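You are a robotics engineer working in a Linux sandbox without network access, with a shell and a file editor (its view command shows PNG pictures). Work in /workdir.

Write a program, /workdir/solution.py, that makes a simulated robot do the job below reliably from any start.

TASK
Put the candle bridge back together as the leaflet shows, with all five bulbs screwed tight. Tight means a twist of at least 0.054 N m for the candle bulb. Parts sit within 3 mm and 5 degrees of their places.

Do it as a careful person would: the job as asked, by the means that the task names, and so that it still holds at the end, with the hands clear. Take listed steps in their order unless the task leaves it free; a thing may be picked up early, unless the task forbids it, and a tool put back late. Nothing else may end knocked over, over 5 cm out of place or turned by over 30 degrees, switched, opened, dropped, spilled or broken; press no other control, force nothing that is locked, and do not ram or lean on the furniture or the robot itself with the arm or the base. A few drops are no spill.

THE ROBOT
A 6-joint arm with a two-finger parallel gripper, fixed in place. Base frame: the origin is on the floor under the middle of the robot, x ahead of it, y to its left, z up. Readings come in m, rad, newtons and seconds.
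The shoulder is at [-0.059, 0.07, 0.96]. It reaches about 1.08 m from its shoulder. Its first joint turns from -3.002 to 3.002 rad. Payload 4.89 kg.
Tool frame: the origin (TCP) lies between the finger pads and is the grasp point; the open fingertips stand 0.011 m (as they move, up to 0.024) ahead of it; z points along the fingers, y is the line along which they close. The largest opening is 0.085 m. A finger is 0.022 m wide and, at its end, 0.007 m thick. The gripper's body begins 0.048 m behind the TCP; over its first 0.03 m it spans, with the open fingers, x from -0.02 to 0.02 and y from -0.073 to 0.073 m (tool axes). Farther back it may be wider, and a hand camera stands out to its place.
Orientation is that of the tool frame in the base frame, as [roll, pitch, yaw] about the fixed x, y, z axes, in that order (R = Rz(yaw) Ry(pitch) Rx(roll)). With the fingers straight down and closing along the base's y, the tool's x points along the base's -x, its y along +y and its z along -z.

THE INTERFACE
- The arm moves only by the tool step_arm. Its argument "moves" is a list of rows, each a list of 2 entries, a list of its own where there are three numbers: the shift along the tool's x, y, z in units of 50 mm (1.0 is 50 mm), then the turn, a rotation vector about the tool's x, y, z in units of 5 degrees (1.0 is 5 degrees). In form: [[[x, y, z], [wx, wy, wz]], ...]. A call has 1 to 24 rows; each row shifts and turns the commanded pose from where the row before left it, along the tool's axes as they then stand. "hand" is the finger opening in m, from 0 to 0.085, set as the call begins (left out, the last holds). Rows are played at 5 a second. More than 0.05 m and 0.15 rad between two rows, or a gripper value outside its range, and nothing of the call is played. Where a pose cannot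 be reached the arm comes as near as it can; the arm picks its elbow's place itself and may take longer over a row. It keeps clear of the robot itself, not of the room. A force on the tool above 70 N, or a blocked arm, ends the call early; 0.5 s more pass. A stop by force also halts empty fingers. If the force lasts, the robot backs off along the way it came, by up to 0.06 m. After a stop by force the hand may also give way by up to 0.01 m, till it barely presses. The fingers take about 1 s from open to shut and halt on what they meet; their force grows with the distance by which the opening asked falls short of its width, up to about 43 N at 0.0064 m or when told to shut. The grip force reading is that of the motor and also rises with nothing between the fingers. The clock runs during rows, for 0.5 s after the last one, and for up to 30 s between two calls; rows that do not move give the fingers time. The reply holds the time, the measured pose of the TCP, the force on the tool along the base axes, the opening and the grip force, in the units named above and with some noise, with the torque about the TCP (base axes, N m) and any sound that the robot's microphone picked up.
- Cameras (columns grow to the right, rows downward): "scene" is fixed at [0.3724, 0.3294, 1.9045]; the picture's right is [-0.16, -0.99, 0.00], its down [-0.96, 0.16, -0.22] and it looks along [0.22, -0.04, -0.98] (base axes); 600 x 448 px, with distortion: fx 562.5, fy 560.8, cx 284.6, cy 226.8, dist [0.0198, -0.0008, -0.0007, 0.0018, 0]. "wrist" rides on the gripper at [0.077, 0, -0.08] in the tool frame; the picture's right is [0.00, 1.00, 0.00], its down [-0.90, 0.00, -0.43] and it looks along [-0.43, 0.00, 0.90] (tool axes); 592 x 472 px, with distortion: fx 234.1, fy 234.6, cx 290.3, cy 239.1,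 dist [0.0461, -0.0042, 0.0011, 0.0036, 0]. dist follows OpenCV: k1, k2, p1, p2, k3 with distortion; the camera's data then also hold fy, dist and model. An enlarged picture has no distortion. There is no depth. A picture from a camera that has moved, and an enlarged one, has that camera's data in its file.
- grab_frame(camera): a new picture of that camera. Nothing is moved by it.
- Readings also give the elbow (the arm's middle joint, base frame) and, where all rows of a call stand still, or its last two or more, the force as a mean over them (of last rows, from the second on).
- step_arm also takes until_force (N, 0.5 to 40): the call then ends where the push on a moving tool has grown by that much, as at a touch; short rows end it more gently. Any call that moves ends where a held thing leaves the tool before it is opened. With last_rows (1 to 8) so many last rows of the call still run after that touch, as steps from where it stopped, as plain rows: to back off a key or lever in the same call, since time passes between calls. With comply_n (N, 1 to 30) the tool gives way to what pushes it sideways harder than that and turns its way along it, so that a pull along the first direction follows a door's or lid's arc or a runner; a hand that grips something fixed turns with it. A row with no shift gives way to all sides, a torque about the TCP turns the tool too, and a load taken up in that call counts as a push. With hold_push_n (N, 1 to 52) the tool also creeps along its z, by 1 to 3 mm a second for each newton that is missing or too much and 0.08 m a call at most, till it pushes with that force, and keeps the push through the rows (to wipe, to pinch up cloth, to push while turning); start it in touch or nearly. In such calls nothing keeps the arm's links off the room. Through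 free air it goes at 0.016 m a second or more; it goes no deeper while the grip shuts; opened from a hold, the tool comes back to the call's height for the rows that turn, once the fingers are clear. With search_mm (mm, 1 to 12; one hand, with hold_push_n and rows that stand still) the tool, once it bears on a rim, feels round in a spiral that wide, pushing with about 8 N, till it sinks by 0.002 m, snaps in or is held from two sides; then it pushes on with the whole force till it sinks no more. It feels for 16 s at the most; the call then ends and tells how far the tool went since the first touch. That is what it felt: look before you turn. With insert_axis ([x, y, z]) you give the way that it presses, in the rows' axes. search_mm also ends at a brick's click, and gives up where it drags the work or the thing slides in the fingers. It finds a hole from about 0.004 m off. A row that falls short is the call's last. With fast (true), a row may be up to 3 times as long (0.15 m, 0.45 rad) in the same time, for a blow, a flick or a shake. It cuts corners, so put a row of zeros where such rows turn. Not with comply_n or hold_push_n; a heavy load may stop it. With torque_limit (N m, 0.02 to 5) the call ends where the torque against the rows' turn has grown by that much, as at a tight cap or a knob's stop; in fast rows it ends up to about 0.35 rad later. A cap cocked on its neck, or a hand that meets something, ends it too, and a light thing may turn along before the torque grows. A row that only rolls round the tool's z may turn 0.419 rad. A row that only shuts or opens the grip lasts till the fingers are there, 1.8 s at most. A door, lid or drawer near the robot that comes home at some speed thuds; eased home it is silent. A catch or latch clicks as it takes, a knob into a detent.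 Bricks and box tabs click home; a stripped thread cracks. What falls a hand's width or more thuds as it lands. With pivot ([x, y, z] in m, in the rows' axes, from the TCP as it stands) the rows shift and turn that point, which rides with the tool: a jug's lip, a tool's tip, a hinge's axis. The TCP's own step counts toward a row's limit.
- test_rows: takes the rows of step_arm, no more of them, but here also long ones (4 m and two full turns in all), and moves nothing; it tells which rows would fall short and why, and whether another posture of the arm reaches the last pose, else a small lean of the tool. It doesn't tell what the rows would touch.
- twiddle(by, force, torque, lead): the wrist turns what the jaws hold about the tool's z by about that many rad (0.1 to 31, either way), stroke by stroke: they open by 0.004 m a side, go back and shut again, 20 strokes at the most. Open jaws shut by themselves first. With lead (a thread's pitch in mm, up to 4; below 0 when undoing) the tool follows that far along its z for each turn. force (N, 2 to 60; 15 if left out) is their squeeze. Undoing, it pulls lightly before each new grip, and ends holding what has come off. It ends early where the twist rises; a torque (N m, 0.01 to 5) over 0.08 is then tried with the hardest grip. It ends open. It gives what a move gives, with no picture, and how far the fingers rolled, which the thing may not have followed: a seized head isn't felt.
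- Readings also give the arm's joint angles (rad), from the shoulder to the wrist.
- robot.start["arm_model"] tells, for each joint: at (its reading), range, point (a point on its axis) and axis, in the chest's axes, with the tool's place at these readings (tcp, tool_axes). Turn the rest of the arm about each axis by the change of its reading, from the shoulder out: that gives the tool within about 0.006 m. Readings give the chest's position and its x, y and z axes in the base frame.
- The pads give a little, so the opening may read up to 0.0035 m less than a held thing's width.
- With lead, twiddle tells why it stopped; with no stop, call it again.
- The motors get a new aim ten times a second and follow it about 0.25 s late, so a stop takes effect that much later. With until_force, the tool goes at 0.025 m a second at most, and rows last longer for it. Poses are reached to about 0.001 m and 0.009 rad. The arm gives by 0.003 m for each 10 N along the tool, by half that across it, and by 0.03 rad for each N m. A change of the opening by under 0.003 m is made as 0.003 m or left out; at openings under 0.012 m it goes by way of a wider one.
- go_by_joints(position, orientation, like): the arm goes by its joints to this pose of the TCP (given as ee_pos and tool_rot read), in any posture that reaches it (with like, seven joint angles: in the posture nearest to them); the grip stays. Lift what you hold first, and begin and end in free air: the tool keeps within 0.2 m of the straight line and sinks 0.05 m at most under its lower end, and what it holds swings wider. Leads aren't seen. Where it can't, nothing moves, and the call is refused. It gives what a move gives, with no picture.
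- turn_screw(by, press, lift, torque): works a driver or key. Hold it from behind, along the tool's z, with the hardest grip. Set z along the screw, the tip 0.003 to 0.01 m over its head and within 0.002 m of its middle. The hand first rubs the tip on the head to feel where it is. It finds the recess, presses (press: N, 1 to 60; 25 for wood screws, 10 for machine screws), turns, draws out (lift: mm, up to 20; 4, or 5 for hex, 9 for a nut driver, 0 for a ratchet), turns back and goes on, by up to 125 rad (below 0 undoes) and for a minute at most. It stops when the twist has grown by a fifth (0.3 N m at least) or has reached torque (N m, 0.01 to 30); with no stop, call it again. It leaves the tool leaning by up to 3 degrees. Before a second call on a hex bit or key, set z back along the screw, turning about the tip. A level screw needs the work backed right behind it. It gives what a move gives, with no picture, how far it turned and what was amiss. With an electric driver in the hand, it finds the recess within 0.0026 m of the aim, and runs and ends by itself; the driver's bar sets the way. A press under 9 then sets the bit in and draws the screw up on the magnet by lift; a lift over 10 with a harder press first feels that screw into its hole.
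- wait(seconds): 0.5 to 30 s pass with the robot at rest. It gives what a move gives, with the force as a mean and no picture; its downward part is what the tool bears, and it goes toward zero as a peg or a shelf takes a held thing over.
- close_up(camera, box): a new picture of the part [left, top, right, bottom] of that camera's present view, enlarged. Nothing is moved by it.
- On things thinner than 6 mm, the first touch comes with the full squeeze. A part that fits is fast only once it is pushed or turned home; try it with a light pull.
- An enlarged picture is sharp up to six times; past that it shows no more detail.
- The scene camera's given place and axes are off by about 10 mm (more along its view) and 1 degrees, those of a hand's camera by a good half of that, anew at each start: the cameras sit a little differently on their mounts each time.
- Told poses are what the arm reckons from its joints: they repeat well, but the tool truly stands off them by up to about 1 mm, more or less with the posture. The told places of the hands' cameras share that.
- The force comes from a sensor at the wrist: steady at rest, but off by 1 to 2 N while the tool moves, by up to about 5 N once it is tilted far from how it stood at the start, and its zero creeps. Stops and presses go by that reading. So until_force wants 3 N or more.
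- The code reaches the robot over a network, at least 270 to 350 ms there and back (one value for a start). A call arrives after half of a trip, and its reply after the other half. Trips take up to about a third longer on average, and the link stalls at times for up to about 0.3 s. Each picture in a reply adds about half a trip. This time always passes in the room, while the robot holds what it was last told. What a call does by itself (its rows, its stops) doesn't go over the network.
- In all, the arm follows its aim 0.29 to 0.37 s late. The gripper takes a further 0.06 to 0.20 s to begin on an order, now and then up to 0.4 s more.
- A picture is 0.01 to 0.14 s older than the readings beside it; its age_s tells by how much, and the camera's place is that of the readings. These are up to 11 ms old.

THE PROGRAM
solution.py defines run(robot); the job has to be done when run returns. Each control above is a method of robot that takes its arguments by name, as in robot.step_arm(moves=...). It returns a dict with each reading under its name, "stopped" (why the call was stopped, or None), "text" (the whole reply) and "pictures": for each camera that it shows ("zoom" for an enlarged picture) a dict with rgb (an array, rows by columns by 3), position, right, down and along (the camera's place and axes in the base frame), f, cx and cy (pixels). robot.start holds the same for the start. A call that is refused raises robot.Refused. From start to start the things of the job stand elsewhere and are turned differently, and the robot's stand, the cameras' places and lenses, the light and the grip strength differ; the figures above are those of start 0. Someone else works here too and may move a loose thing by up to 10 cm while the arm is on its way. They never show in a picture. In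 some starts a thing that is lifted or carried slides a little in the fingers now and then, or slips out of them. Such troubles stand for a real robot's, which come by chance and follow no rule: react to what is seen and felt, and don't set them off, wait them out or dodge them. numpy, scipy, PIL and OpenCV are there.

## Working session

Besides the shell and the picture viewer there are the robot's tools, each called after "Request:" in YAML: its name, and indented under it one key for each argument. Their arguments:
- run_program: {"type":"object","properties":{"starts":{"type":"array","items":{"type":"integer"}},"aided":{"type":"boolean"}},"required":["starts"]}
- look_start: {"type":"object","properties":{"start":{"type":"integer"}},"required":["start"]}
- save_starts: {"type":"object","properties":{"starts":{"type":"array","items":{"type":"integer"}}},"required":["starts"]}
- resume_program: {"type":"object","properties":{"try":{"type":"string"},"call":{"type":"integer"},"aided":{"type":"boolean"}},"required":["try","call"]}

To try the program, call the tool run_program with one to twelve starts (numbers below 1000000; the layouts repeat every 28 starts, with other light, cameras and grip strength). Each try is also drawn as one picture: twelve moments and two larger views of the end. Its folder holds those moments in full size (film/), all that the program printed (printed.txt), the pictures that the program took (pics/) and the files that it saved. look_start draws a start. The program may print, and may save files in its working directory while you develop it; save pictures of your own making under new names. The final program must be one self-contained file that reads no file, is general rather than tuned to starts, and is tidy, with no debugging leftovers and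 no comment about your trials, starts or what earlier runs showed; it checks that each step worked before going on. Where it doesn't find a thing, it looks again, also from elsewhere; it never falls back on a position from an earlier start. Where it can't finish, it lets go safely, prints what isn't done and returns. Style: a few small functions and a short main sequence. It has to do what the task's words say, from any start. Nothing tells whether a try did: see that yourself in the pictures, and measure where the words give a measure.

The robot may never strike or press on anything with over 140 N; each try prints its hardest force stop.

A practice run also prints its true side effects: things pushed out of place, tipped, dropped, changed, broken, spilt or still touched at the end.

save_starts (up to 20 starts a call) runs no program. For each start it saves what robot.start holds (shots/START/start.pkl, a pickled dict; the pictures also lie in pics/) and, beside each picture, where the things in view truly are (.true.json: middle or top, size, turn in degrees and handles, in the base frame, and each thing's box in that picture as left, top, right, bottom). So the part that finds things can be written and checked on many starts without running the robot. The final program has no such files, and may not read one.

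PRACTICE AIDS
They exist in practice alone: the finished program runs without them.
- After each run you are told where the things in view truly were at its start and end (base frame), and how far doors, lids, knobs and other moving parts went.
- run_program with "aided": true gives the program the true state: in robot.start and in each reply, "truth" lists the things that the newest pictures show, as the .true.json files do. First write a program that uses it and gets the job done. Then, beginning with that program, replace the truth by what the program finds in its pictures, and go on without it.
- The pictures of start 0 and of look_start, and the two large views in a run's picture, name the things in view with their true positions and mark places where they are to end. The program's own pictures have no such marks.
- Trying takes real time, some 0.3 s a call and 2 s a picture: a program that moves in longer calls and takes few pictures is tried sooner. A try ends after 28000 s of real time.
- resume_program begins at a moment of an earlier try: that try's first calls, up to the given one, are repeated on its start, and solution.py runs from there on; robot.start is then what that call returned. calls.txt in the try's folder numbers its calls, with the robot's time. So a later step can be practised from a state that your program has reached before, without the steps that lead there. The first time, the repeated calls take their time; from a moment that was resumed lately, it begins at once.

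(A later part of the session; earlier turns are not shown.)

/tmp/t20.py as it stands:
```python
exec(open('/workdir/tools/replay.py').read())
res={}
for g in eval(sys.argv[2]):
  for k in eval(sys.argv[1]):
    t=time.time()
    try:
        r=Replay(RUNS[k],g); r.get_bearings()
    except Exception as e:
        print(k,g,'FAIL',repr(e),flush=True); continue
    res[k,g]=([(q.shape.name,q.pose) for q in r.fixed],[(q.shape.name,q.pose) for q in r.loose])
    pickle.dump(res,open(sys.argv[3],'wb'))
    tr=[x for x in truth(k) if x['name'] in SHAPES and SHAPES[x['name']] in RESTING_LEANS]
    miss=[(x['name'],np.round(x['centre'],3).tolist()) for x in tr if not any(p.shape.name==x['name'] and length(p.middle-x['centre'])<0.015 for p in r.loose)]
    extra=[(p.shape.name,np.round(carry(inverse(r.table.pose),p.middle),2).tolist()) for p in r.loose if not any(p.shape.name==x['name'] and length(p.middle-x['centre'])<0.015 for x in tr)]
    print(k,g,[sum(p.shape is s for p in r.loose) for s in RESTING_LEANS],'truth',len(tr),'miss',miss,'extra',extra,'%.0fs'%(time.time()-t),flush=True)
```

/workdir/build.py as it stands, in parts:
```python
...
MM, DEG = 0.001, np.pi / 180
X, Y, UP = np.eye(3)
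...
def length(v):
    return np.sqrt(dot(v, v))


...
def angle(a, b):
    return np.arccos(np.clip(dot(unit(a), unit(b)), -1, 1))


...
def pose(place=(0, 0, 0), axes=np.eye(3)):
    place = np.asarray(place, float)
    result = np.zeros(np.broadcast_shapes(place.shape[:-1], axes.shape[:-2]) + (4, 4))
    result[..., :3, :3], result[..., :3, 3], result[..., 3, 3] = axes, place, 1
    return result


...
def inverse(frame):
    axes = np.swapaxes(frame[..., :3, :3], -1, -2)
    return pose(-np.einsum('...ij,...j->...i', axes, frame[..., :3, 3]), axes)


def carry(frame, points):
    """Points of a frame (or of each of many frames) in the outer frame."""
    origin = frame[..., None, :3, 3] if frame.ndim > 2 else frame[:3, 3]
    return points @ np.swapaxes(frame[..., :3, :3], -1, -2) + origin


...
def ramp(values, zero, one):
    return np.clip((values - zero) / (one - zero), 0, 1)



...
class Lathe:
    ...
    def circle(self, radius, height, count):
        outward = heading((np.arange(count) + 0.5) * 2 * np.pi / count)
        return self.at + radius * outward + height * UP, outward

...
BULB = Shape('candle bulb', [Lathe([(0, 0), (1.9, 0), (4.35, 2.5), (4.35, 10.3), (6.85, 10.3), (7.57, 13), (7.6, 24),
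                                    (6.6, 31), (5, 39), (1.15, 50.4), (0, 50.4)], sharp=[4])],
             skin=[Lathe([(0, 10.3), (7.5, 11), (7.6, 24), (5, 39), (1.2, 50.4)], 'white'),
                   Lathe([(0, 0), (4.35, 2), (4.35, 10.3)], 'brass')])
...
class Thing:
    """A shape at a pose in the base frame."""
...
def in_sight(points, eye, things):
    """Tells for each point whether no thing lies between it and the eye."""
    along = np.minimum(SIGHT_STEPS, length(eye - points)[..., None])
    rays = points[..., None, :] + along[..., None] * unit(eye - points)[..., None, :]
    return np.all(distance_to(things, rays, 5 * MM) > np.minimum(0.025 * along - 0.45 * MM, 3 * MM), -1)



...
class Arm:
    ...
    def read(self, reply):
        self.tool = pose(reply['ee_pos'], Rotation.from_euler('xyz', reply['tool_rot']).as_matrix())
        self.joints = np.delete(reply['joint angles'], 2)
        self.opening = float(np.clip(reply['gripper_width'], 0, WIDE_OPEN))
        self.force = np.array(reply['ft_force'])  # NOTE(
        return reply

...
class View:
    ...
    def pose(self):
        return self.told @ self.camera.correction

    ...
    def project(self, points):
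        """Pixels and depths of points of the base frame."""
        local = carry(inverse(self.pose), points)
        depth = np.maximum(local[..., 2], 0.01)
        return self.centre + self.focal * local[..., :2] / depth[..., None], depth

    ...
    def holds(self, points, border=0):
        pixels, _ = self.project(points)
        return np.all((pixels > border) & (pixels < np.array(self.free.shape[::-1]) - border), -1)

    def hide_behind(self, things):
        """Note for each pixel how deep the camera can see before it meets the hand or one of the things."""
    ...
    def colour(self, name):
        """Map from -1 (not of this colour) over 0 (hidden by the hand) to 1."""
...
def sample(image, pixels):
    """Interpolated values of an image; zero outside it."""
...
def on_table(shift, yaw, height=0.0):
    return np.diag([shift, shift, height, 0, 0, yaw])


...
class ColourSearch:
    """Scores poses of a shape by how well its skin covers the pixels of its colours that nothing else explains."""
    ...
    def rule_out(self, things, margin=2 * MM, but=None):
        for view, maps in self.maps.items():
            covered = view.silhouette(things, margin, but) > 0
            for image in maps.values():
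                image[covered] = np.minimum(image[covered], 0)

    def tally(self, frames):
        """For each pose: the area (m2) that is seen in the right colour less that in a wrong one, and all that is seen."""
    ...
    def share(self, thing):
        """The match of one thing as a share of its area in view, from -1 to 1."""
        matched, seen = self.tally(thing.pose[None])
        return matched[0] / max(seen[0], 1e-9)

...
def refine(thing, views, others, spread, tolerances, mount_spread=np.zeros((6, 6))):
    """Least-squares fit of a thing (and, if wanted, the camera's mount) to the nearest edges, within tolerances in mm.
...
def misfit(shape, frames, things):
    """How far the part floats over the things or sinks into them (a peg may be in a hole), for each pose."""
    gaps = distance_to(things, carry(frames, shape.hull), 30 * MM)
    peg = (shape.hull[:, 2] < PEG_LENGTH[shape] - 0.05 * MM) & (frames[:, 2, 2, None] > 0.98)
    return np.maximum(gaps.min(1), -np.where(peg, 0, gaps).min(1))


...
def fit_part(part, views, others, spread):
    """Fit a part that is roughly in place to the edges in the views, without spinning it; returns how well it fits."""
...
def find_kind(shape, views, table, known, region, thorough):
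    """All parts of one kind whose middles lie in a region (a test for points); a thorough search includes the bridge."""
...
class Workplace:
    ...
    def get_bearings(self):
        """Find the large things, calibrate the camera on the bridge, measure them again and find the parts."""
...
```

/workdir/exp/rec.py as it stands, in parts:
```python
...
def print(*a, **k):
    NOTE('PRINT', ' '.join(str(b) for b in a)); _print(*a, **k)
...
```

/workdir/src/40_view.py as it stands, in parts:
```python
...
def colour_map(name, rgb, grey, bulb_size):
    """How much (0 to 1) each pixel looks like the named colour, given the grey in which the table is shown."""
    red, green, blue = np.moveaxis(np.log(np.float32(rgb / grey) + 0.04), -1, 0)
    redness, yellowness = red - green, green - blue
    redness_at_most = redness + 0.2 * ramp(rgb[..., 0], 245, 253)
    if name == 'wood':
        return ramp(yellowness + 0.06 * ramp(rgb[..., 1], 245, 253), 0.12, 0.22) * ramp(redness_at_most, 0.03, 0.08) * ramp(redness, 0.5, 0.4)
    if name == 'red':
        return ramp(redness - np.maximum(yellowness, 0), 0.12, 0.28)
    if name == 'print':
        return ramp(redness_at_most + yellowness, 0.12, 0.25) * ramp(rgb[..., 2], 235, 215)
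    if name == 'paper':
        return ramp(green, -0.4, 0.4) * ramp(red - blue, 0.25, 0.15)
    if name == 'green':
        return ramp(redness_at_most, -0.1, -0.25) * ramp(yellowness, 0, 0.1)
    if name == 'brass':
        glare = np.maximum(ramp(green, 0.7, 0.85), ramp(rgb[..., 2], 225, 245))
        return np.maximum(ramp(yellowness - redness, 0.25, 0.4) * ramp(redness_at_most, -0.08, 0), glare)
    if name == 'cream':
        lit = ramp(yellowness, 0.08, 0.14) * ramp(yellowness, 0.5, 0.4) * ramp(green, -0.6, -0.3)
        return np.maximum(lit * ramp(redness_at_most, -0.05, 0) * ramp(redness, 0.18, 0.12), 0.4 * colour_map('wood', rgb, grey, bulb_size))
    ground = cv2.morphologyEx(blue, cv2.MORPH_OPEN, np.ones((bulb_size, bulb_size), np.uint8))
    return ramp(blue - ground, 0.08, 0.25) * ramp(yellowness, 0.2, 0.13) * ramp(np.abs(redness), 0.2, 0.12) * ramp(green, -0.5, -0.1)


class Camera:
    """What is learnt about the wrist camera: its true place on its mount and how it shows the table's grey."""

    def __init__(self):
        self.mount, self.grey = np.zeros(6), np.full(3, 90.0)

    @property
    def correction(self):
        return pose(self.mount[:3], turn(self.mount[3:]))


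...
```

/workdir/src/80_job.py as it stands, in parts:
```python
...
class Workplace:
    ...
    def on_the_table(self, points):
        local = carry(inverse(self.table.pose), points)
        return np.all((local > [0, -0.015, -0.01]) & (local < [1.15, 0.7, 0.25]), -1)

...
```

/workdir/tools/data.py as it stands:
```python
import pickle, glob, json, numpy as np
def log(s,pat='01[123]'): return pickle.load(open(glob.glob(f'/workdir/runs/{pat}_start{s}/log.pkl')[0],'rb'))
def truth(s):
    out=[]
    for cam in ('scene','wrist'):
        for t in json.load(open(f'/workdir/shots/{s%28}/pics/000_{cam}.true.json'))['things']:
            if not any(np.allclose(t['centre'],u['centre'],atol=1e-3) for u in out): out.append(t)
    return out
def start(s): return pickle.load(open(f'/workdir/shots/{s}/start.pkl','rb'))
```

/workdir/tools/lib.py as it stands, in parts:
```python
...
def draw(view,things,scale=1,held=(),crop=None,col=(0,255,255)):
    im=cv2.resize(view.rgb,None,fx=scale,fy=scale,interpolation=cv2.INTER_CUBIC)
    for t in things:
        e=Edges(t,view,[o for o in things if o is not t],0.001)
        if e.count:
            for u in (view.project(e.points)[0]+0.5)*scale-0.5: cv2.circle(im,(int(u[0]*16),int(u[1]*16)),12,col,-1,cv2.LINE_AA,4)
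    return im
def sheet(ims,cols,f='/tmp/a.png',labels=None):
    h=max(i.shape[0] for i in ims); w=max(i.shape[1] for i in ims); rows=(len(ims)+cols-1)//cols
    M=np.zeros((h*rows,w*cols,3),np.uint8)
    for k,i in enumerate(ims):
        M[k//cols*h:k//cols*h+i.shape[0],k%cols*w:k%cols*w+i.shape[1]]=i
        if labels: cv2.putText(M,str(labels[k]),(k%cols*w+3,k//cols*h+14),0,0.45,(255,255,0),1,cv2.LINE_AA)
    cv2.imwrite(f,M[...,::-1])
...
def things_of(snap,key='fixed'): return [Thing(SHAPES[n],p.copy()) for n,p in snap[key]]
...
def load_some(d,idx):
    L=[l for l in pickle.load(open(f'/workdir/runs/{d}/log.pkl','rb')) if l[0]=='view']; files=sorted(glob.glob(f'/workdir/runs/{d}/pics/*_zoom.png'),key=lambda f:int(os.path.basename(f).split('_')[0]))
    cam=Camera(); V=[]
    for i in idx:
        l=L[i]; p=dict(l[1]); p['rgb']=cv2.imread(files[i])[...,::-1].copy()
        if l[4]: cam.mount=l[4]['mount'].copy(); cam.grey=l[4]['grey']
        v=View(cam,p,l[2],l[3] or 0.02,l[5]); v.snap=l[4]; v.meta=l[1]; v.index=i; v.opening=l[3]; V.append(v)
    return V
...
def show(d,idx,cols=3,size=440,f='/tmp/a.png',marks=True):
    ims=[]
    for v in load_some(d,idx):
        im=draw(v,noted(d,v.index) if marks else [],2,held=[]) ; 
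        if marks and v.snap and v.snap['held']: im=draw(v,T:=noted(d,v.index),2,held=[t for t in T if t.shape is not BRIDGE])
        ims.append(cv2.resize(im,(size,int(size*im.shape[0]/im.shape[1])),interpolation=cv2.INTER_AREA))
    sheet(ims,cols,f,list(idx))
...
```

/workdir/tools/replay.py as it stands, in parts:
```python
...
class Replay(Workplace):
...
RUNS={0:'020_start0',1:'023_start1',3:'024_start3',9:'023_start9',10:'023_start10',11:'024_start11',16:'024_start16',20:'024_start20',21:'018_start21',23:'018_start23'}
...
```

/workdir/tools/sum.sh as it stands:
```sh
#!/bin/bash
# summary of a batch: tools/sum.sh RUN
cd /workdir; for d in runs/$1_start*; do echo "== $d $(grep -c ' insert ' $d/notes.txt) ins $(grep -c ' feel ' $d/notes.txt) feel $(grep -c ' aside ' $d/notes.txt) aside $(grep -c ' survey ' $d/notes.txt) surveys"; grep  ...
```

```bash
cd /workdir; cat /tmp/t20.out | cut -c1-330; tools/sum.sh 030 200; grep -n -E "survey|inspect" runs/030_start21/notes.txt | tail -14 | cut -c1-260
```

```text
0 None [5, 2, 1, 5, 5] truth 15 miss [] extra [('candle bulb', [0.74, 0.24, 0.01]), ('candle bulb', [0.73, 0.15, 0.01]), ('candle bulb', [0.72, 0.03, 0.01])] 16s
1 None [5, 2, 1, 5, 5] truth 15 miss [('toadstool', [0.416, -0.157, 0.754])] extra [('toadstool', [0.93, 0.07, 0.03]), ('candle bulb', [0.59, 0.35, 0.01]), ('candle bulb', [0.89, 0.37, 0.01]), ('candle bulb', [0.93, 0.14, 0.01])] 17s
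2 None [5, 2, 1, 4, 5] truth 15 miss [('candle sleeve', [0.811, 0.543, 0.77])] extra [('candle bulb', [0.65, 0.38, 0.01]), ('candle bulb', [0.92, 0.24, 0.01]), ('candle bulb', [0.77, 0.4, 0.01])] 14s
3 None [5, 2, 1, 5, 5] truth 15 miss [] extra [('candle bulb', [0.54, 0.03, 0.01]), ('candle bulb', [0.8, 0.41, 0.01]), ('candle bulb', [0.81, 0.01, 0.01])] 17s
4 None [5, 2, 1, 5, 4] truth 15 miss [] extra [('candle bulb', [0.6, 0.13, 0.01]), ('candle bulb', [0.5, 0.38, 0.01])] 14s
5 None [5, 2, 1, 5, 5] truth 15 miss [] extra [('candle bulb', [0.74, 0.38, 0.01]), ('candle bulb', [0.56, 0.11, 0.01]), ('candle bulb', [0.61, 0.1, 0.01])] 18s
6 None [5, 2, 1, 5, 7] truth 15 miss [] extra [('candle bulb', [0.51, 0.26, 0.01]), ('candle bulb', [0.77, 0.37, 0.01]), ('candle bulb', [0.88, 0.38, 0.01]), ('candle bulb', [1.15, 0.58, 0.01]), ('candle bulb', [1.15, 0.44, 0.03])] 31s
7 None [7, 2, 1, 5, 6] truth 15 miss [] extra [('drip ring', [0.76, 0.65, 0.01]), ('drip ring', [0.77, 0.61, 0.01]), ('candle bulb', [0.56, 0.39, 0.01]), ('candle bulb', [0.76, 0.39, 0.01]), ('candle bulb', [0.84, 0.39, 0.01]), ('candle bulb', [1.13, 0.04, 0.03])] 17s
8 None [5, 2, 1, 5, 6] truth 15 miss [] extra [('candle bulb', [0.65, 0.33, 0.01]), ('candle bulb', [0.7, 0.05, 0.01]), ('candle bulb', [0.89, 0.02, 0.01]), ('candle bulb', [1.15, 0.57, 0.01])] 17s
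9 None [5, 2, 1, 5, 5] truth 15 miss [] extra [('candle bulb', [0.72, 0.15, 0.01]), ('candle bulb', [0.7, 0.02, 0.01]), ('candle bulb', [0.8, 0.03, 0.01])] 15s
10 None [5, 2, 1, 5, 5] truth 15 miss [] extra [('fir tree', [0.83, 0.42, 0.04]), ('candle bulb', [0.51, 0.17, 0.01]), ('candle bulb', [0.93, 0.23, 0.01])] 12s
11 None [5, 2, 1, 5, 6] truth 15 miss [] extra [('candle bulb', [0.73, 0.39, 0.01]), ('candle bulb', [0.75, 0.25, 0.01]), ('candle bulb', [0.93, 0.23, 0.01]), ('candle bulb', [1.14, 0.59, 0.02])] 17s
12 None [5, 2, 1, 5, 5] truth 15 miss [] extra [('candle bulb', [0.69, 0.03, 0.01]), ('candle bulb', [0.69, 0.29, 0.01]), ('candle bulb', [0.75, 0.15, 0.01])] 15s
13 None [5, 2, 1, 5, 4] truth 15 miss [] extra [('candle bulb', [0.7, 0.17, 0.01]), ('candle bulb', [0.73, 0.23, 0.01])] 13s
14 None [5, 2, 1, 5, 5] truth 15 miss [] extra [('candle bulb', [0.75, 0.37, 0.01]), ('candle bulb', [0.7, 0.38, 0.01]), ('candle bulb', [0.63, 0.34, 0.01])] 14s
15 None [6, 2, 1, 5, 6] truth 15 miss [] extra [('drip ring', [0.71, 0.63, 0.01]), ('candle bulb', [0.6, 0.12, 0.01]), ('candle bulb', [0.47, 0.35, 0.01]), ('candle bulb', [0.79, 0.01, 0.01]), ('candle bulb', [0.37, 0.59, 0.01])] 14s
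16 None [5, 2, 1, 5, 6] truth 15 miss [] extra [('candle bulb', [0.75, 0.22, 0.01]), ('candle bulb', [0.75, 0.26, 0.01]), ('candle bulb', [1.15, 0.6, 0.01]), ('candle bulb', [0.85, 0.35, 0.01])] 18s
17 None [5, 2, 1, 5, 5] truth 15 miss [] extra [('candle bulb', [0.47, 0.38, 0.01]), ('candle bulb', [0.67, 0.17, 0.01]), ('candle bulb', [0.93, 0.33, 0.01])] 15s
18 None [5, 2, 1, 5, 6] truth 15 miss [] extra [('candle bulb', [0.49, 0.38, 0.01]), ('candle bulb', [0.72, 0.38, 0.01]), ('candle bulb', [0.87, 0.03, 0.01]), ('candle bulb', [0.28, 0.61, 0.01])] 16s
20 None [5, 2, 1, 5, 5] truth 15 miss [] extra [('candle bulb', [0.57, 0.12, 0.01]), ('candle bulb', [0.74, 0.27, 0.01]), ('candle bulb', [0.65, 0.16, 0.01])] 15s
21 None [5, 2, 1, 5, 4] truth 15 miss [('candle bulb', [0.451, -0.02, 0.777])] extra [('candle bulb', [0.64, 0.1, 0.01]), ('candle bulb', [0.81, 0.38, 0.01]), ('candle bulb', [0.93, 0.2, 0.03])] 14s
22 None [5, 2, 1, 5, 7] truth 15 miss [] extra [('candle bulb', [0.73, 0.22, 0.01]), ('candle bulb', [0.53, 0.02, 0.01]), ('candle bulb', [0.94, 0.25, 0.01]), ('candle bulb', [0.79, 0.53, 0.01]), ('candle bulb', [0.79, 0.49, 0.01])] 15s
23 None [5, 2, 1, 5, 5] truth 15 miss [] extra [('candle bulb', [0.6, 0.33, 0.01]), ('candle bulb', [0.93, 0.13, 0.01]), ('candle bulb', [0.93, 0.34, 0.01])] 12s
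24 None [5, 2, 1, 5, 5] truth 15 miss [] extra [('candle bulb', [0.75, 0.29, 0.01]), ('candle bulb', [0.75, 0.25, 0.01]), ('candle bulb', [0.68, 0.37, 0.01])] 16s
25 None [5, 2, 1, 5, 5] truth 15 miss [] extra [('candle bulb', [0.74, 0.35, 0.01]), ('candle bulb', [0.67, 0.15, 0.01]), ('candle bulb', [0.93, 0.2, 0.01])] 14s
26 None [5, 2, 1, 5, 5] truth 15 miss [] extra [('candle bulb', [0.55, 0.06, 0.01]), ('candle bulb', [0.91, 0.36, 0.01]), ('candle bulb', [0.87, 0.56, 0.01])] 12s
27 None [5, 2, 1, 5, 5] truth 15 miss [] extra [('candle bulb', [0.73, 0.15, 0.01]), ('candle bulb', [0.61, 0.05, 0.01]), ('candle bulb', [0.93, 0.13, 0.01])] 13s
== runs/030_start17 4 ins 0 feel 0 aside 5 surveys
v37 c100 PRINT drip ring at +70 mm: the fingers did not get hold of the drip ring
v45 c122 PRINT drip ring at +0 mm: the drip ring cannot be got at
v55 c142 PRINT drip ring at +0 mm: the drip ring cannot be got at
v71 c174 PRINT drip ring at +0 mm: the drip ring cannot be got at
v87 c206 PRINT drip ring at +0 mm: the drip ring cannot be got at
v103 c238 PRINT drip ring at +0 mm: the drip ring cannot be got at
v119 c270 PRINT drip ring at +0 mm: the drip ring cannot be got at
v119 c270 PRINT giving up on the drip ring at +0 mm
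v119 c270 PRINT not done: drip ring at +0 mm, candle sleeve at -140 mm, candle sleeve at +140 mm, candle sleeve at -70 mm, candle sleeve at +70 mm, candle sleeve at +0 mm, cand
== runs/030_start21 14 ins 0 feel 2 aside 5 surveys
v112 c343 PRINT candle bulb at +0 mm: no candle bulb is in view
v120 c359 PRINT candle bulb at +0 mm: no candle bulb is in view
v136 c392 PRINT candle bulb at +0 mm: the candle bulb is not where it was
v136 c392 PRINT candle bulb at +0 mm: no candle bulb is in view
v150 c421 PRINT candle bulb at +0 mm: no candle bulb is in view
v166 c454 PRINT candle bulb at +0 mm: the candle bulb is not where it was
v166 c454 PRINT candle bulb at +0 mm: no candle bulb is in view
v180 c483 PRINT candle bulb at +0 mm: no candle bulb is in view
v180 c483 PRINT giving up on the candle bulb at +0 mm
v180 c483 PRINT not done: candle bulb at +0 mm, fir tree at -105 mm, fir tree at +105 mm, toadstool at +0 mm
== runs/030_start23 18 ins 2 feel 3 aside 0 surveys
v145 c446 PRINT the candle bridge is together and its bulbs are tight
== runs/030_start6 18 ins 2 feel 2 aside 0 surveys
v144 c434 PRINT the candle bridge is together and its bulbs are tight
104:v70 c194 inspect <sleeve [642 397 770] t0> [<sleeve [642 397 770] t0>] []
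115:v76 c212 inspect <bulb [680 -32 748] t90> [<bulb [679 -32 748] t90>] []
134:v84 c239 inspect <bulb [ 501 -155  747] t89> [<bulb [ 501 -155  748] t90>] []
152:v92 c265 inspect <bulb [399 140 748] t90> [<tree [426  76 778] t0> <bulb [398 139 748] t90>] []
157:v95 c279 inspect <bulb [393 338 747] t90> [<bulb [394 339 748] t90>] []
176:v103 c307 inspect <bulb [315 177 748] t90> [<bulb [314 176 747] t90>] []
181:v106 c322 inspect <bulb [393 338 747] t90> [<bulb [396 343 748] t90>] []
200:v120 c359 survey False [<tree [426  76 778] t0> <tree [ 728 -152  777] t1> <toadstool [353  73 768] t1>]
202:v134 c388 survey True [<tree [426  76 777] t1> <tree [ 728 -152  778] t1> <toadstool [354  73 768] t1> <bulb [451 -19 777] t0>]
203:v136 c392 inspect <bulb [451 -19 777] t0> [] []
206:v150 c421 survey True [<tree [427  76 777] t1> <tree [ 728 -152  777] t0> <toadstool [354  73 767] t1>]
208:v164 c450 survey True [<tree [427  75 777] t1> <tree [ 728 -152  778] t0> <toadstool [354  73 767] t1> <sleeve [510 376 751] t94> <bulb [452 -19 777] t0>]
209:v166 c454 inspect <bulb [452 -19 777] t0> [] []
212:v180 c483 survey True [<tree [426  76 776] t1> <tree [ 728 -151  778] t1> <toadstool [354  73 767] t1>]
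```

```bash
cd /workdir; cat > /tmp/s.py <<'P'
exec(open('/workdir/tools/lib.py').read())
show(sys.argv[1],eval(sys.argv[2]),cols=int(sys.argv[3]) if len(sys.argv)>3 else 3,size=int(sys.argv[4]) if len(sys.argv)>4 else 440)
P
python3 /tmp/s.py 030_start21 "[135,136,116,117]" 2 560
```

```text
(no output)
```

View /tmp/a.png

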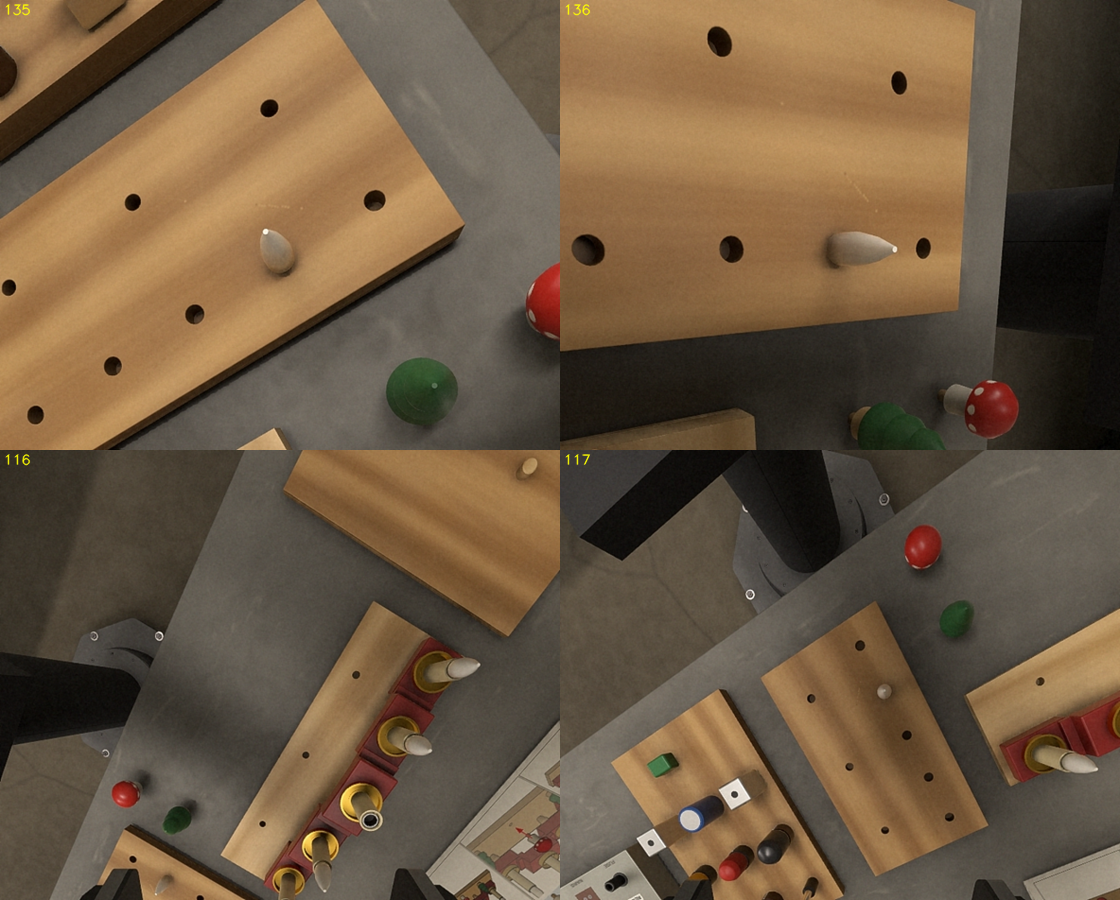

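```bash
cd /workdir; cat > /tmp/t21.py <<'P'
exec(open('/workdir/tools/lib.py').read())
ims=[]
for v in load_some('030_start21',[135,136,117,134,128,10,11]):
    b=Thing(BULB,pose((0.451,-0.0195,0.752)))
    if not v.holds(b.middle): continue
    px=v.project(carry(b.pose,np.array([[0,0,z*MM] for z in (12,18,25,32,40,46)]+[[0.02,0,0.01],[0,0.02,0.01],[-0.02,0,0.01]])))[0]
    L=np.log(sample(v.smooth,px)/v.camera.grey+0.04)
    print(v.index,v.camera.grey,v.distance); print(np.round(np.array([L[:,2],L[:,1],L[:,0]-L[:,1],L[:,1]-L[:,2],sample(v.colour('white'),px)]),2))
P
python3 /tmp/t21.py
```

```text
135 [94.811 88.517 78.463] 0.24061527889857845
[[ 0.04  0.18  0.26  0.32  0.35  0.39  0.04  0.18  0.06]
 [ 0.21  0.3   0.34  0.37  0.39  0.44  0.33  0.46  0.34]
 [ 0.14  0.1   0.06  0.06  0.05  0.05  0.22  0.18  0.23]
 [ 0.17  0.12  0.07  0.04  0.04  0.05  0.29  0.29  0.28]
 [-0.94  0.73  1.    1.    1.    1.   -1.   -1.   -1.  ]]
136 [94.811 88.517 78.463] 0.24117542283387328
[[-0.17 -0.02  0.11  0.21  0.34  0.37 -0.12 -0.13  0.24]
 [-0.    0.12  0.21  0.31  0.4   0.44  0.2   0.18  0.33]
 [ 0.17  0.12  0.1   0.07  0.07  0.05  0.24  0.22  0.08]
 [ 0.17  0.14  0.1   0.1   0.06  0.07  0.31  0.31  0.08]
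 [-0.93  0.05  1.    1.    1.    1.   -1.   -1.    1.  ]]
117 [94.811 88.517 78.463] 0.40913543469887015
[[ 0.36  0.39  0.41  0.43  0.45  0.45 -0.61 -0.45 -0.55]
 [ 0.39  0.41  0.43  0.45  0.47  0.46 -0.27 -0.15 -0.19]
 [ 0.03  0.03  0.02  0.02  0.02  0.02  0.27  0.22  0.25]
 [ 0.03  0.03  0.02  0.02  0.02  0.02  0.35  0.3   0.36]
 [ 1.    1.    1.    1.    1.    1.   -1.   -1.   -1.  ]]
128 [94.811 88.517 78.463] 0.2920427632948674
[[-0.2  -0.04  0.17  0.28  0.34  0.45 -0.03  0.13  0.04]
 [ 0.04  0.12  0.3   0.36  0.42  0.5   0.29  0.45  0.31]
 [ 0.18  0.16  0.11  0.09  0.08  0.05  0.24  0.19  0.2 ]
 [ 0.25  0.16  0.12  0.09  0.08  0.05  0.31  0.31  0.27]
 [-1.   -1.    1.    1.    1.    1.   -1.   -1.   -1.  ]]
```

```bash
cd /workdir; cat > /tmp/t22.py <<'P'
exec(open('/workdir/tools/lib.py').read())
V=load_some('030_start21',[135,136]); snap=V[0].snap; F=things_of(snap); table=F[5]; solids=F[:5]+F[7:]
b=Thing(BULB,pose((0.451,-0.0195,0.752)))
for v in V: v.hide_behind(solids)
S=ColourSearch(BULB,V); S.rule_out(solids,but='wood')
print('true',S.tally(b.pose[None])[0]/BULB.one_side,S.share(b),fit_part(b,V,solids,on_table(0.002,0.01,0.002)),b.middle,S.tally(b.pose[None])[0]/BULB.one_side,S.share(b),misfit(BULB,b.pose[None],[table]+solids))
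_l=likeliest
def likeliest(search,*a):
    m,p=_l(search,*a); print(p.shape.name,'%.2f'%m,p.middle,angle(p.axis,UP)/DEG,search.share(p)); return m,p
near=lambda p: length((p-b.middle)[...,:2])<0.07
for i in range(3): print(find_kind(BULB,V,table,solids,near,False))
sheet([draw(V[0],[b]),draw(V[1],[b]),np.uint8(127+127*V[0].colour('white'))[...,None].repeat(3,2),np.uint8(127+127*V[1].colour('white'))[...,None].repeat(3,2)],2)
P
python3 /tmp/t22.py
```

```text
true [-0.133] -0.09778440597980016 0.867941970276364 [ 0.451 -0.019  0.777] [-0.138] -0.10125634615322646 [-0.]
[]
[]
[]
```

View /tmp/a.png

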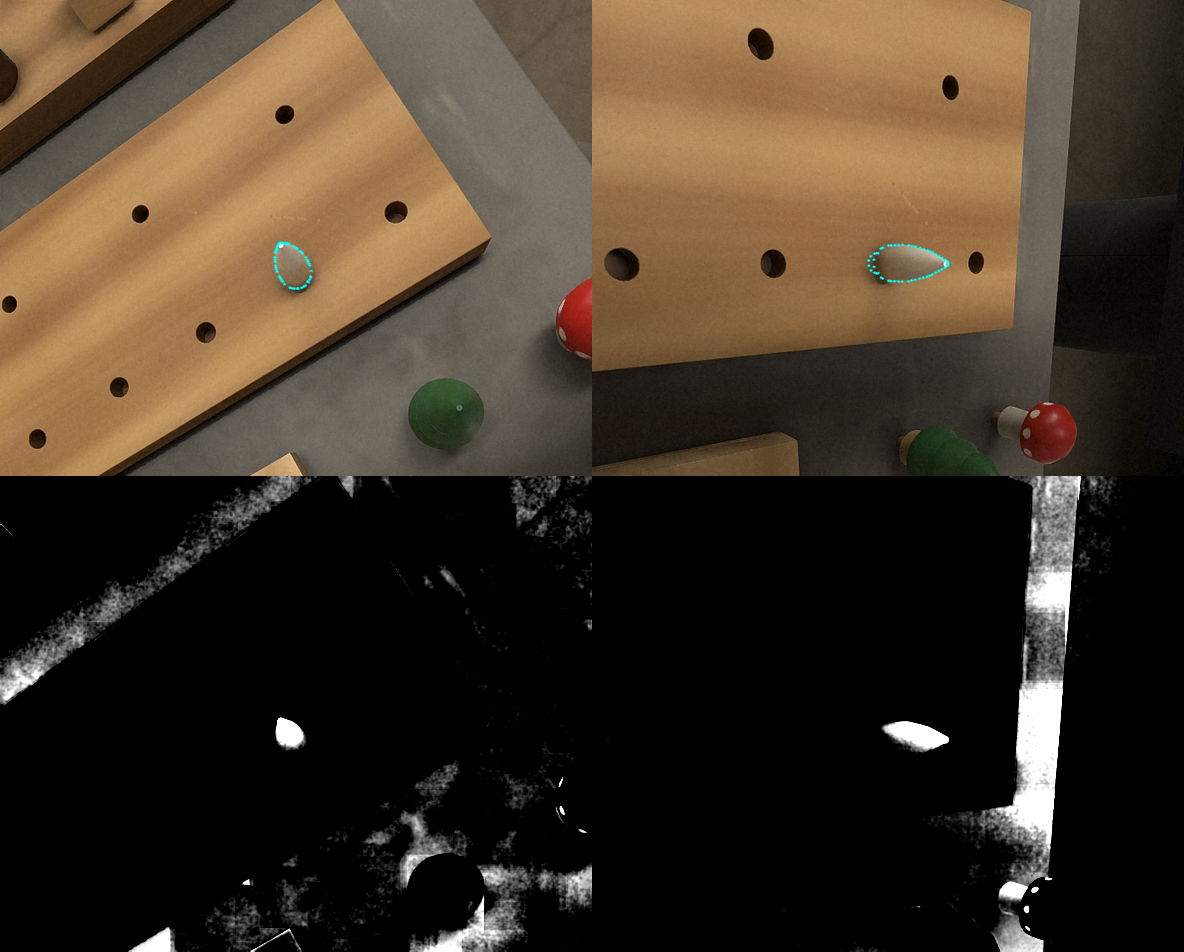

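```bash
cd /workdir; python3 - <<'P'
p='src/40_view.py'; s=open(p).read()
old=s[s.index("    ground = cv2.morphologyEx"):s.index("class Camera")]
new='''    ground = cv2.morphologyEx(blue, cv2.MORPH_OPEN, np.ones((bulb_size, bulb_size), np.uint8))
    reflected = np.clip(cv2.blur(yellowness, (2 * bulb_size, 2 * bulb_size)) - 0.2, 0, 0.08)
    pale = ramp(yellowness - reflected, 0.2, 0.13) * ramp(np.abs(redness) - reflected, 0.2, 0.12)
    return ramp(blue - ground + reflected, 0.08, 0.25) * pale * ramp(green, -0.5, -0.1)


'''
s=s.replace(old,new); open(p,'w').write(s)
P
python3 /tmp/t22.py
```

```text
true [0.268] 0.19656481080942417 0.867941970276364 [ 0.451 -0.019  0.777] [0.26] 0.19067495109290566 [-0.]
candle bulb 0.93 [ 0.451 -0.019  0.777] 0.30153308487931607 0.24368774480662447
candle bulb 0.94 [ 0.451 -0.019  0.777] 0.08031999012084881 0.23075852258781432
[<__main__.Thing object at 0x7f9d043962d0>]
candle bulb 0.91 [ 0.451 -0.019  0.777] 0.49423736807803964 0.2783944473322398
candle bulb 0.93 [ 0.451 -0.019  0.777] 0.07531609541735469 0.21640462715918873
[<__main__.Thing object at 0x7f9d03faf290>]
candle bulb 0.93 [ 0.451 -0.019  0.777] 0.14246491910671172 0.2472337583013233
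candle bulb 0.91 [ 0.451 -0.019  0.777] 0.0626427287277716 0.20513221313896007
[<__main__.Thing object at 0x7f9d03fad490>]
```

View /tmp/a.png

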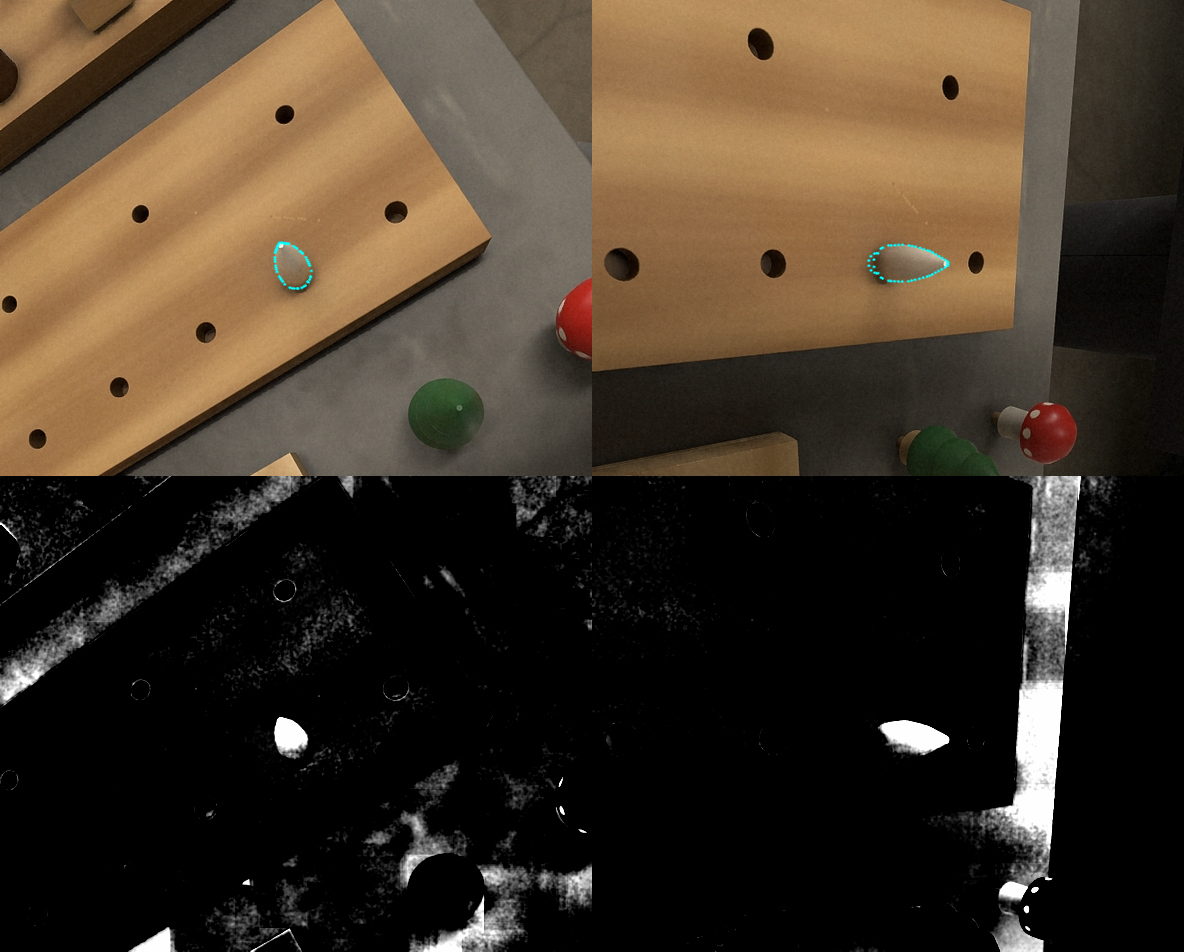

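```bash
cd /workdir; sed -i 's/local < \[1.15, 0.7, 0.25\]/local < [1.1, 0.7, 0.25]/' src/80_job.py; python3 - <<'P'
s=open('/workdir/tools/replay.py').read()
s+="\nRUNS.update({21:'030_start21',17:'030_start17',6:'030_start6',23:'030_start23'})\n"
open('/workdir/tools/replay.py','w').write(s)
s=open('/tmp/t20.py').read()
s=s.replace("np.round(carry(inverse(r.table.pose),p.middle),2).tolist()) for p in r.loose if not","np.round(carry(inverse(r.table.pose),p.middle),2).tolist()) for p in r.loose if (p.shape is not BULB or sum(q.shape is BULB for q in r.loose)>5) and not")
open('/tmp/t20.py','w').write(s)
P
export OMP_NUM_THREADS=1; python3 /tmp/t20.py "[k for k in range(14)]" "[None]" /tmp/lay2a.pkl > /tmp/t20a.out 2>&1 & python3 /tmp/t20.py "[k for k in range(14,28) if k!=19]" "[None]" /tmp/lay2b.pkl > /tmp/t20b.out; wait; cat /tmp/t20a.out /tmp/t20b.out | sed 's/candle //g; s/drip //g' | grep -v "\[5, 2, 1, 5, 5\] truth 15 miss \[\] extra \[\]"
```

```text
2 None [5, 2, 1, 4, 5] truth 15 miss [('sleeve', [0.811, 0.543, 0.77])] extra [] 12s
6 None [5, 2, 1, 5, 6] truth 15 miss [] extra [('bulb', [0.51, 0.27, 0.01]), ('bulb', [0.88, 0.39, 0.01]), ('bulb', [0.77, 0.37, 0.01]), ('bulb', [0.04, 0.7, 0.01])] 15s
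7 None [6, 2, 1, 5, 6] truth 15 miss [] extra [('ring', [0.76, 0.65, 0.01]), ('bulb', [0.56, 0.39, 0.01]), ('bulb', [0.76, 0.39, 0.01]), ('bulb', [0.84, 0.39, 0.01]), ('bulb', [0.78, 0.55, 0.01])] 15s
8 None [5, 2, 1, 5, 6] truth 15 miss [] extra [('bulb', [0.66, 0.34, 0.01]), ('bulb', [0.7, 0.05, 0.01]), ('bulb', [0.89, 0.02, 0.01]), ('bulb', [0.81, 0.5, 0.01])] 16s
10 None [5, 2, 1, 5, 5] truth 15 miss [] extra [('fir tree', [0.83, 0.42, 0.04])] 12s
12 None [5, 2, 1, 5, 5] truth 15 miss [('toadstool', [0.524, -0.151, 0.768])] extra [('toadstool', [0.88, 0.01, 0.01])] 15s
14 None [5, 2, 1, 5, 6] truth 15 miss [] extra [('bulb', [0.7, 0.38, 0.01]), ('bulb', [0.75, 0.37, 0.01]), ('bulb', [0.63, 0.34, 0.01]), ('bulb', [0.83, 0.46, 0.01])] 14s
17 None [7, 2, 1, 5, 6] truth 15 miss [('toadstool', [0.538, -0.137, 0.768])] extra [('ring', [0.73, 0.55, 0.01]), ('ring', [0.73, 0.51, 0.01]), ('toadstool', [0.92, 0.02, 0.0]), ('bulb', [0.67, 0.17, 0.01]), ('bulb', [0.47, 0.38, 0.01]), ('bulb', [0.93, 0.33, 0.01]), ('bulb', [0.33, 0.64, 0.01])] 15s
18 None [5, 2, 1, 5, 6] truth 15 miss [] extra [('bulb', [0.49, 0.38, 0.01]), ('bulb', [0.72, 0.38, 0.01]), ('bulb', [0.87, 0.04, 0.02]), ('bulb', [0.28, 0.61, 0.01])] 15s
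20 None [5, 1, 1, 5, 5] truth 15 miss [('fir tree', [-0.159, 0.59, 0.755])] extra [] 14s
21 None [5, 2, 1, 5, 4] truth 15 miss [('bulb', [0.451, -0.02, 0.777])] extra [] 13s
22 None [5, 2, 1, 5, 6] truth 15 miss [] extra [('bulb', [0.73, 0.22, 0.01]), ('bulb', [0.53, 0.02, 0.01]), ('bulb', [0.94, 0.25, 0.01]), ('bulb', [0.79, 0.52, 0.01])] 16s
25 None [5, 2, 1, 5, 7] truth 15 miss [] extra [('bulb', [0.74, 0.35, 0.01]), ('bulb', [0.67, 0.15, 0.01]), ('bulb', [0.76, 0.57, 0.01]), ('bulb', [0.93, 0.2, -0.0]), ('bulb', [0.89, 0.67, 0.01])] 14s
26 None [5, 2, 1, 5, 6] truth 15 miss [] extra [('bulb', [0.73, 0.04, 0.01]), ('bulb', [0.55, 0.06, 0.01]), ('bulb', [0.91, 0.36, 0.01]), ('bulb', [0.87, 0.58, 0.01])] 12s
27 None [5, 2, 1, 5, 7] truth 15 miss [] extra [('bulb', [0.73, 0.15, 0.01]), ('bulb', [0.61, 0.05, 0.01]), ('bulb', [0.93, 0.13, 0.01]), ('bulb', [0.79, 0.62, 0.01]), ('bulb', [0.39, 0.61, 0.01])] 13s
```

```bash
cd /workdir; cat > /tmp/t23.py <<'P'
exec(open('/workdir/tools/replay.py').read())
ims=[];lab=[]
for k in (17,27,7,22,8):
    r=Replay(RUNS[k]); r.get_bearings()
    for p in r.loose:
        loc=carry(inverse(r.table.pose),p.middle)
        if loc[1]>0.45:
            S=ColourSearch(p.shape,r.V[3:]); sup=refine(Thing(p.shape,p.pose),r.V[3:],r.solids,on_table(1e-4,1e-4),(0.5,))
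            m,seen=S.tally(p.pose[None])
            vs=[v for v in r.V[3:] if v.holds(p.middle) and in_sight(p.hull,v.eye,r.solids).any()]
            print(k,p.shape.name,loc,'sup %.2f match %.2f seen %.2f'%(sup,m[0]/p.shape.one_side,seen[0]/p.shape.one_side),len(vs))
            for v in vs[:1]:
                u=np.int32(v.project(p.middle)[0]); im=v.rgb.copy()
                for q in v.project(p.hull)[0]: cv2.circle(im,tuple(np.int32(q)),0,(0,255,255))
                im=cv2.copyMakeBorder(im,90,90,90,90,0)[u[1]:u[1]+180,u[0]:u[0]+180]; ims.append(cv2.resize(im,None,fx=1.5,fy=1.5)); lab.append(f'{k} {p.shape.name}')
sheet(ims,4,labels=lab)
P
python3 /tmp/t23.py
```

```text
17 drip ring [0.73  0.554 0.004] sup 0.70 match 0.55 seen 0.60 1
27 candle bulb [0.786 0.619 0.007] sup 0.41 match 0.76 seen 1.03 1
7 drip ring [0.78  0.63  0.026] sup 0.80 match 0.31 seen 0.34 1
7 candle bulb [0.78  0.606 0.025] sup 0.53 match 0.32 seen 0.41 1
22 drip ring [0.794 0.54  0.011] sup 0.70 match 0.58 seen 0.60 1
22 candle bulb [0.789 0.487 0.008] sup 0.35 match 1.08 seen 1.09 1
8 candle bulb [0.799 0.625 0.007] sup 0.61 match 0.18 seen 0.54 1
```

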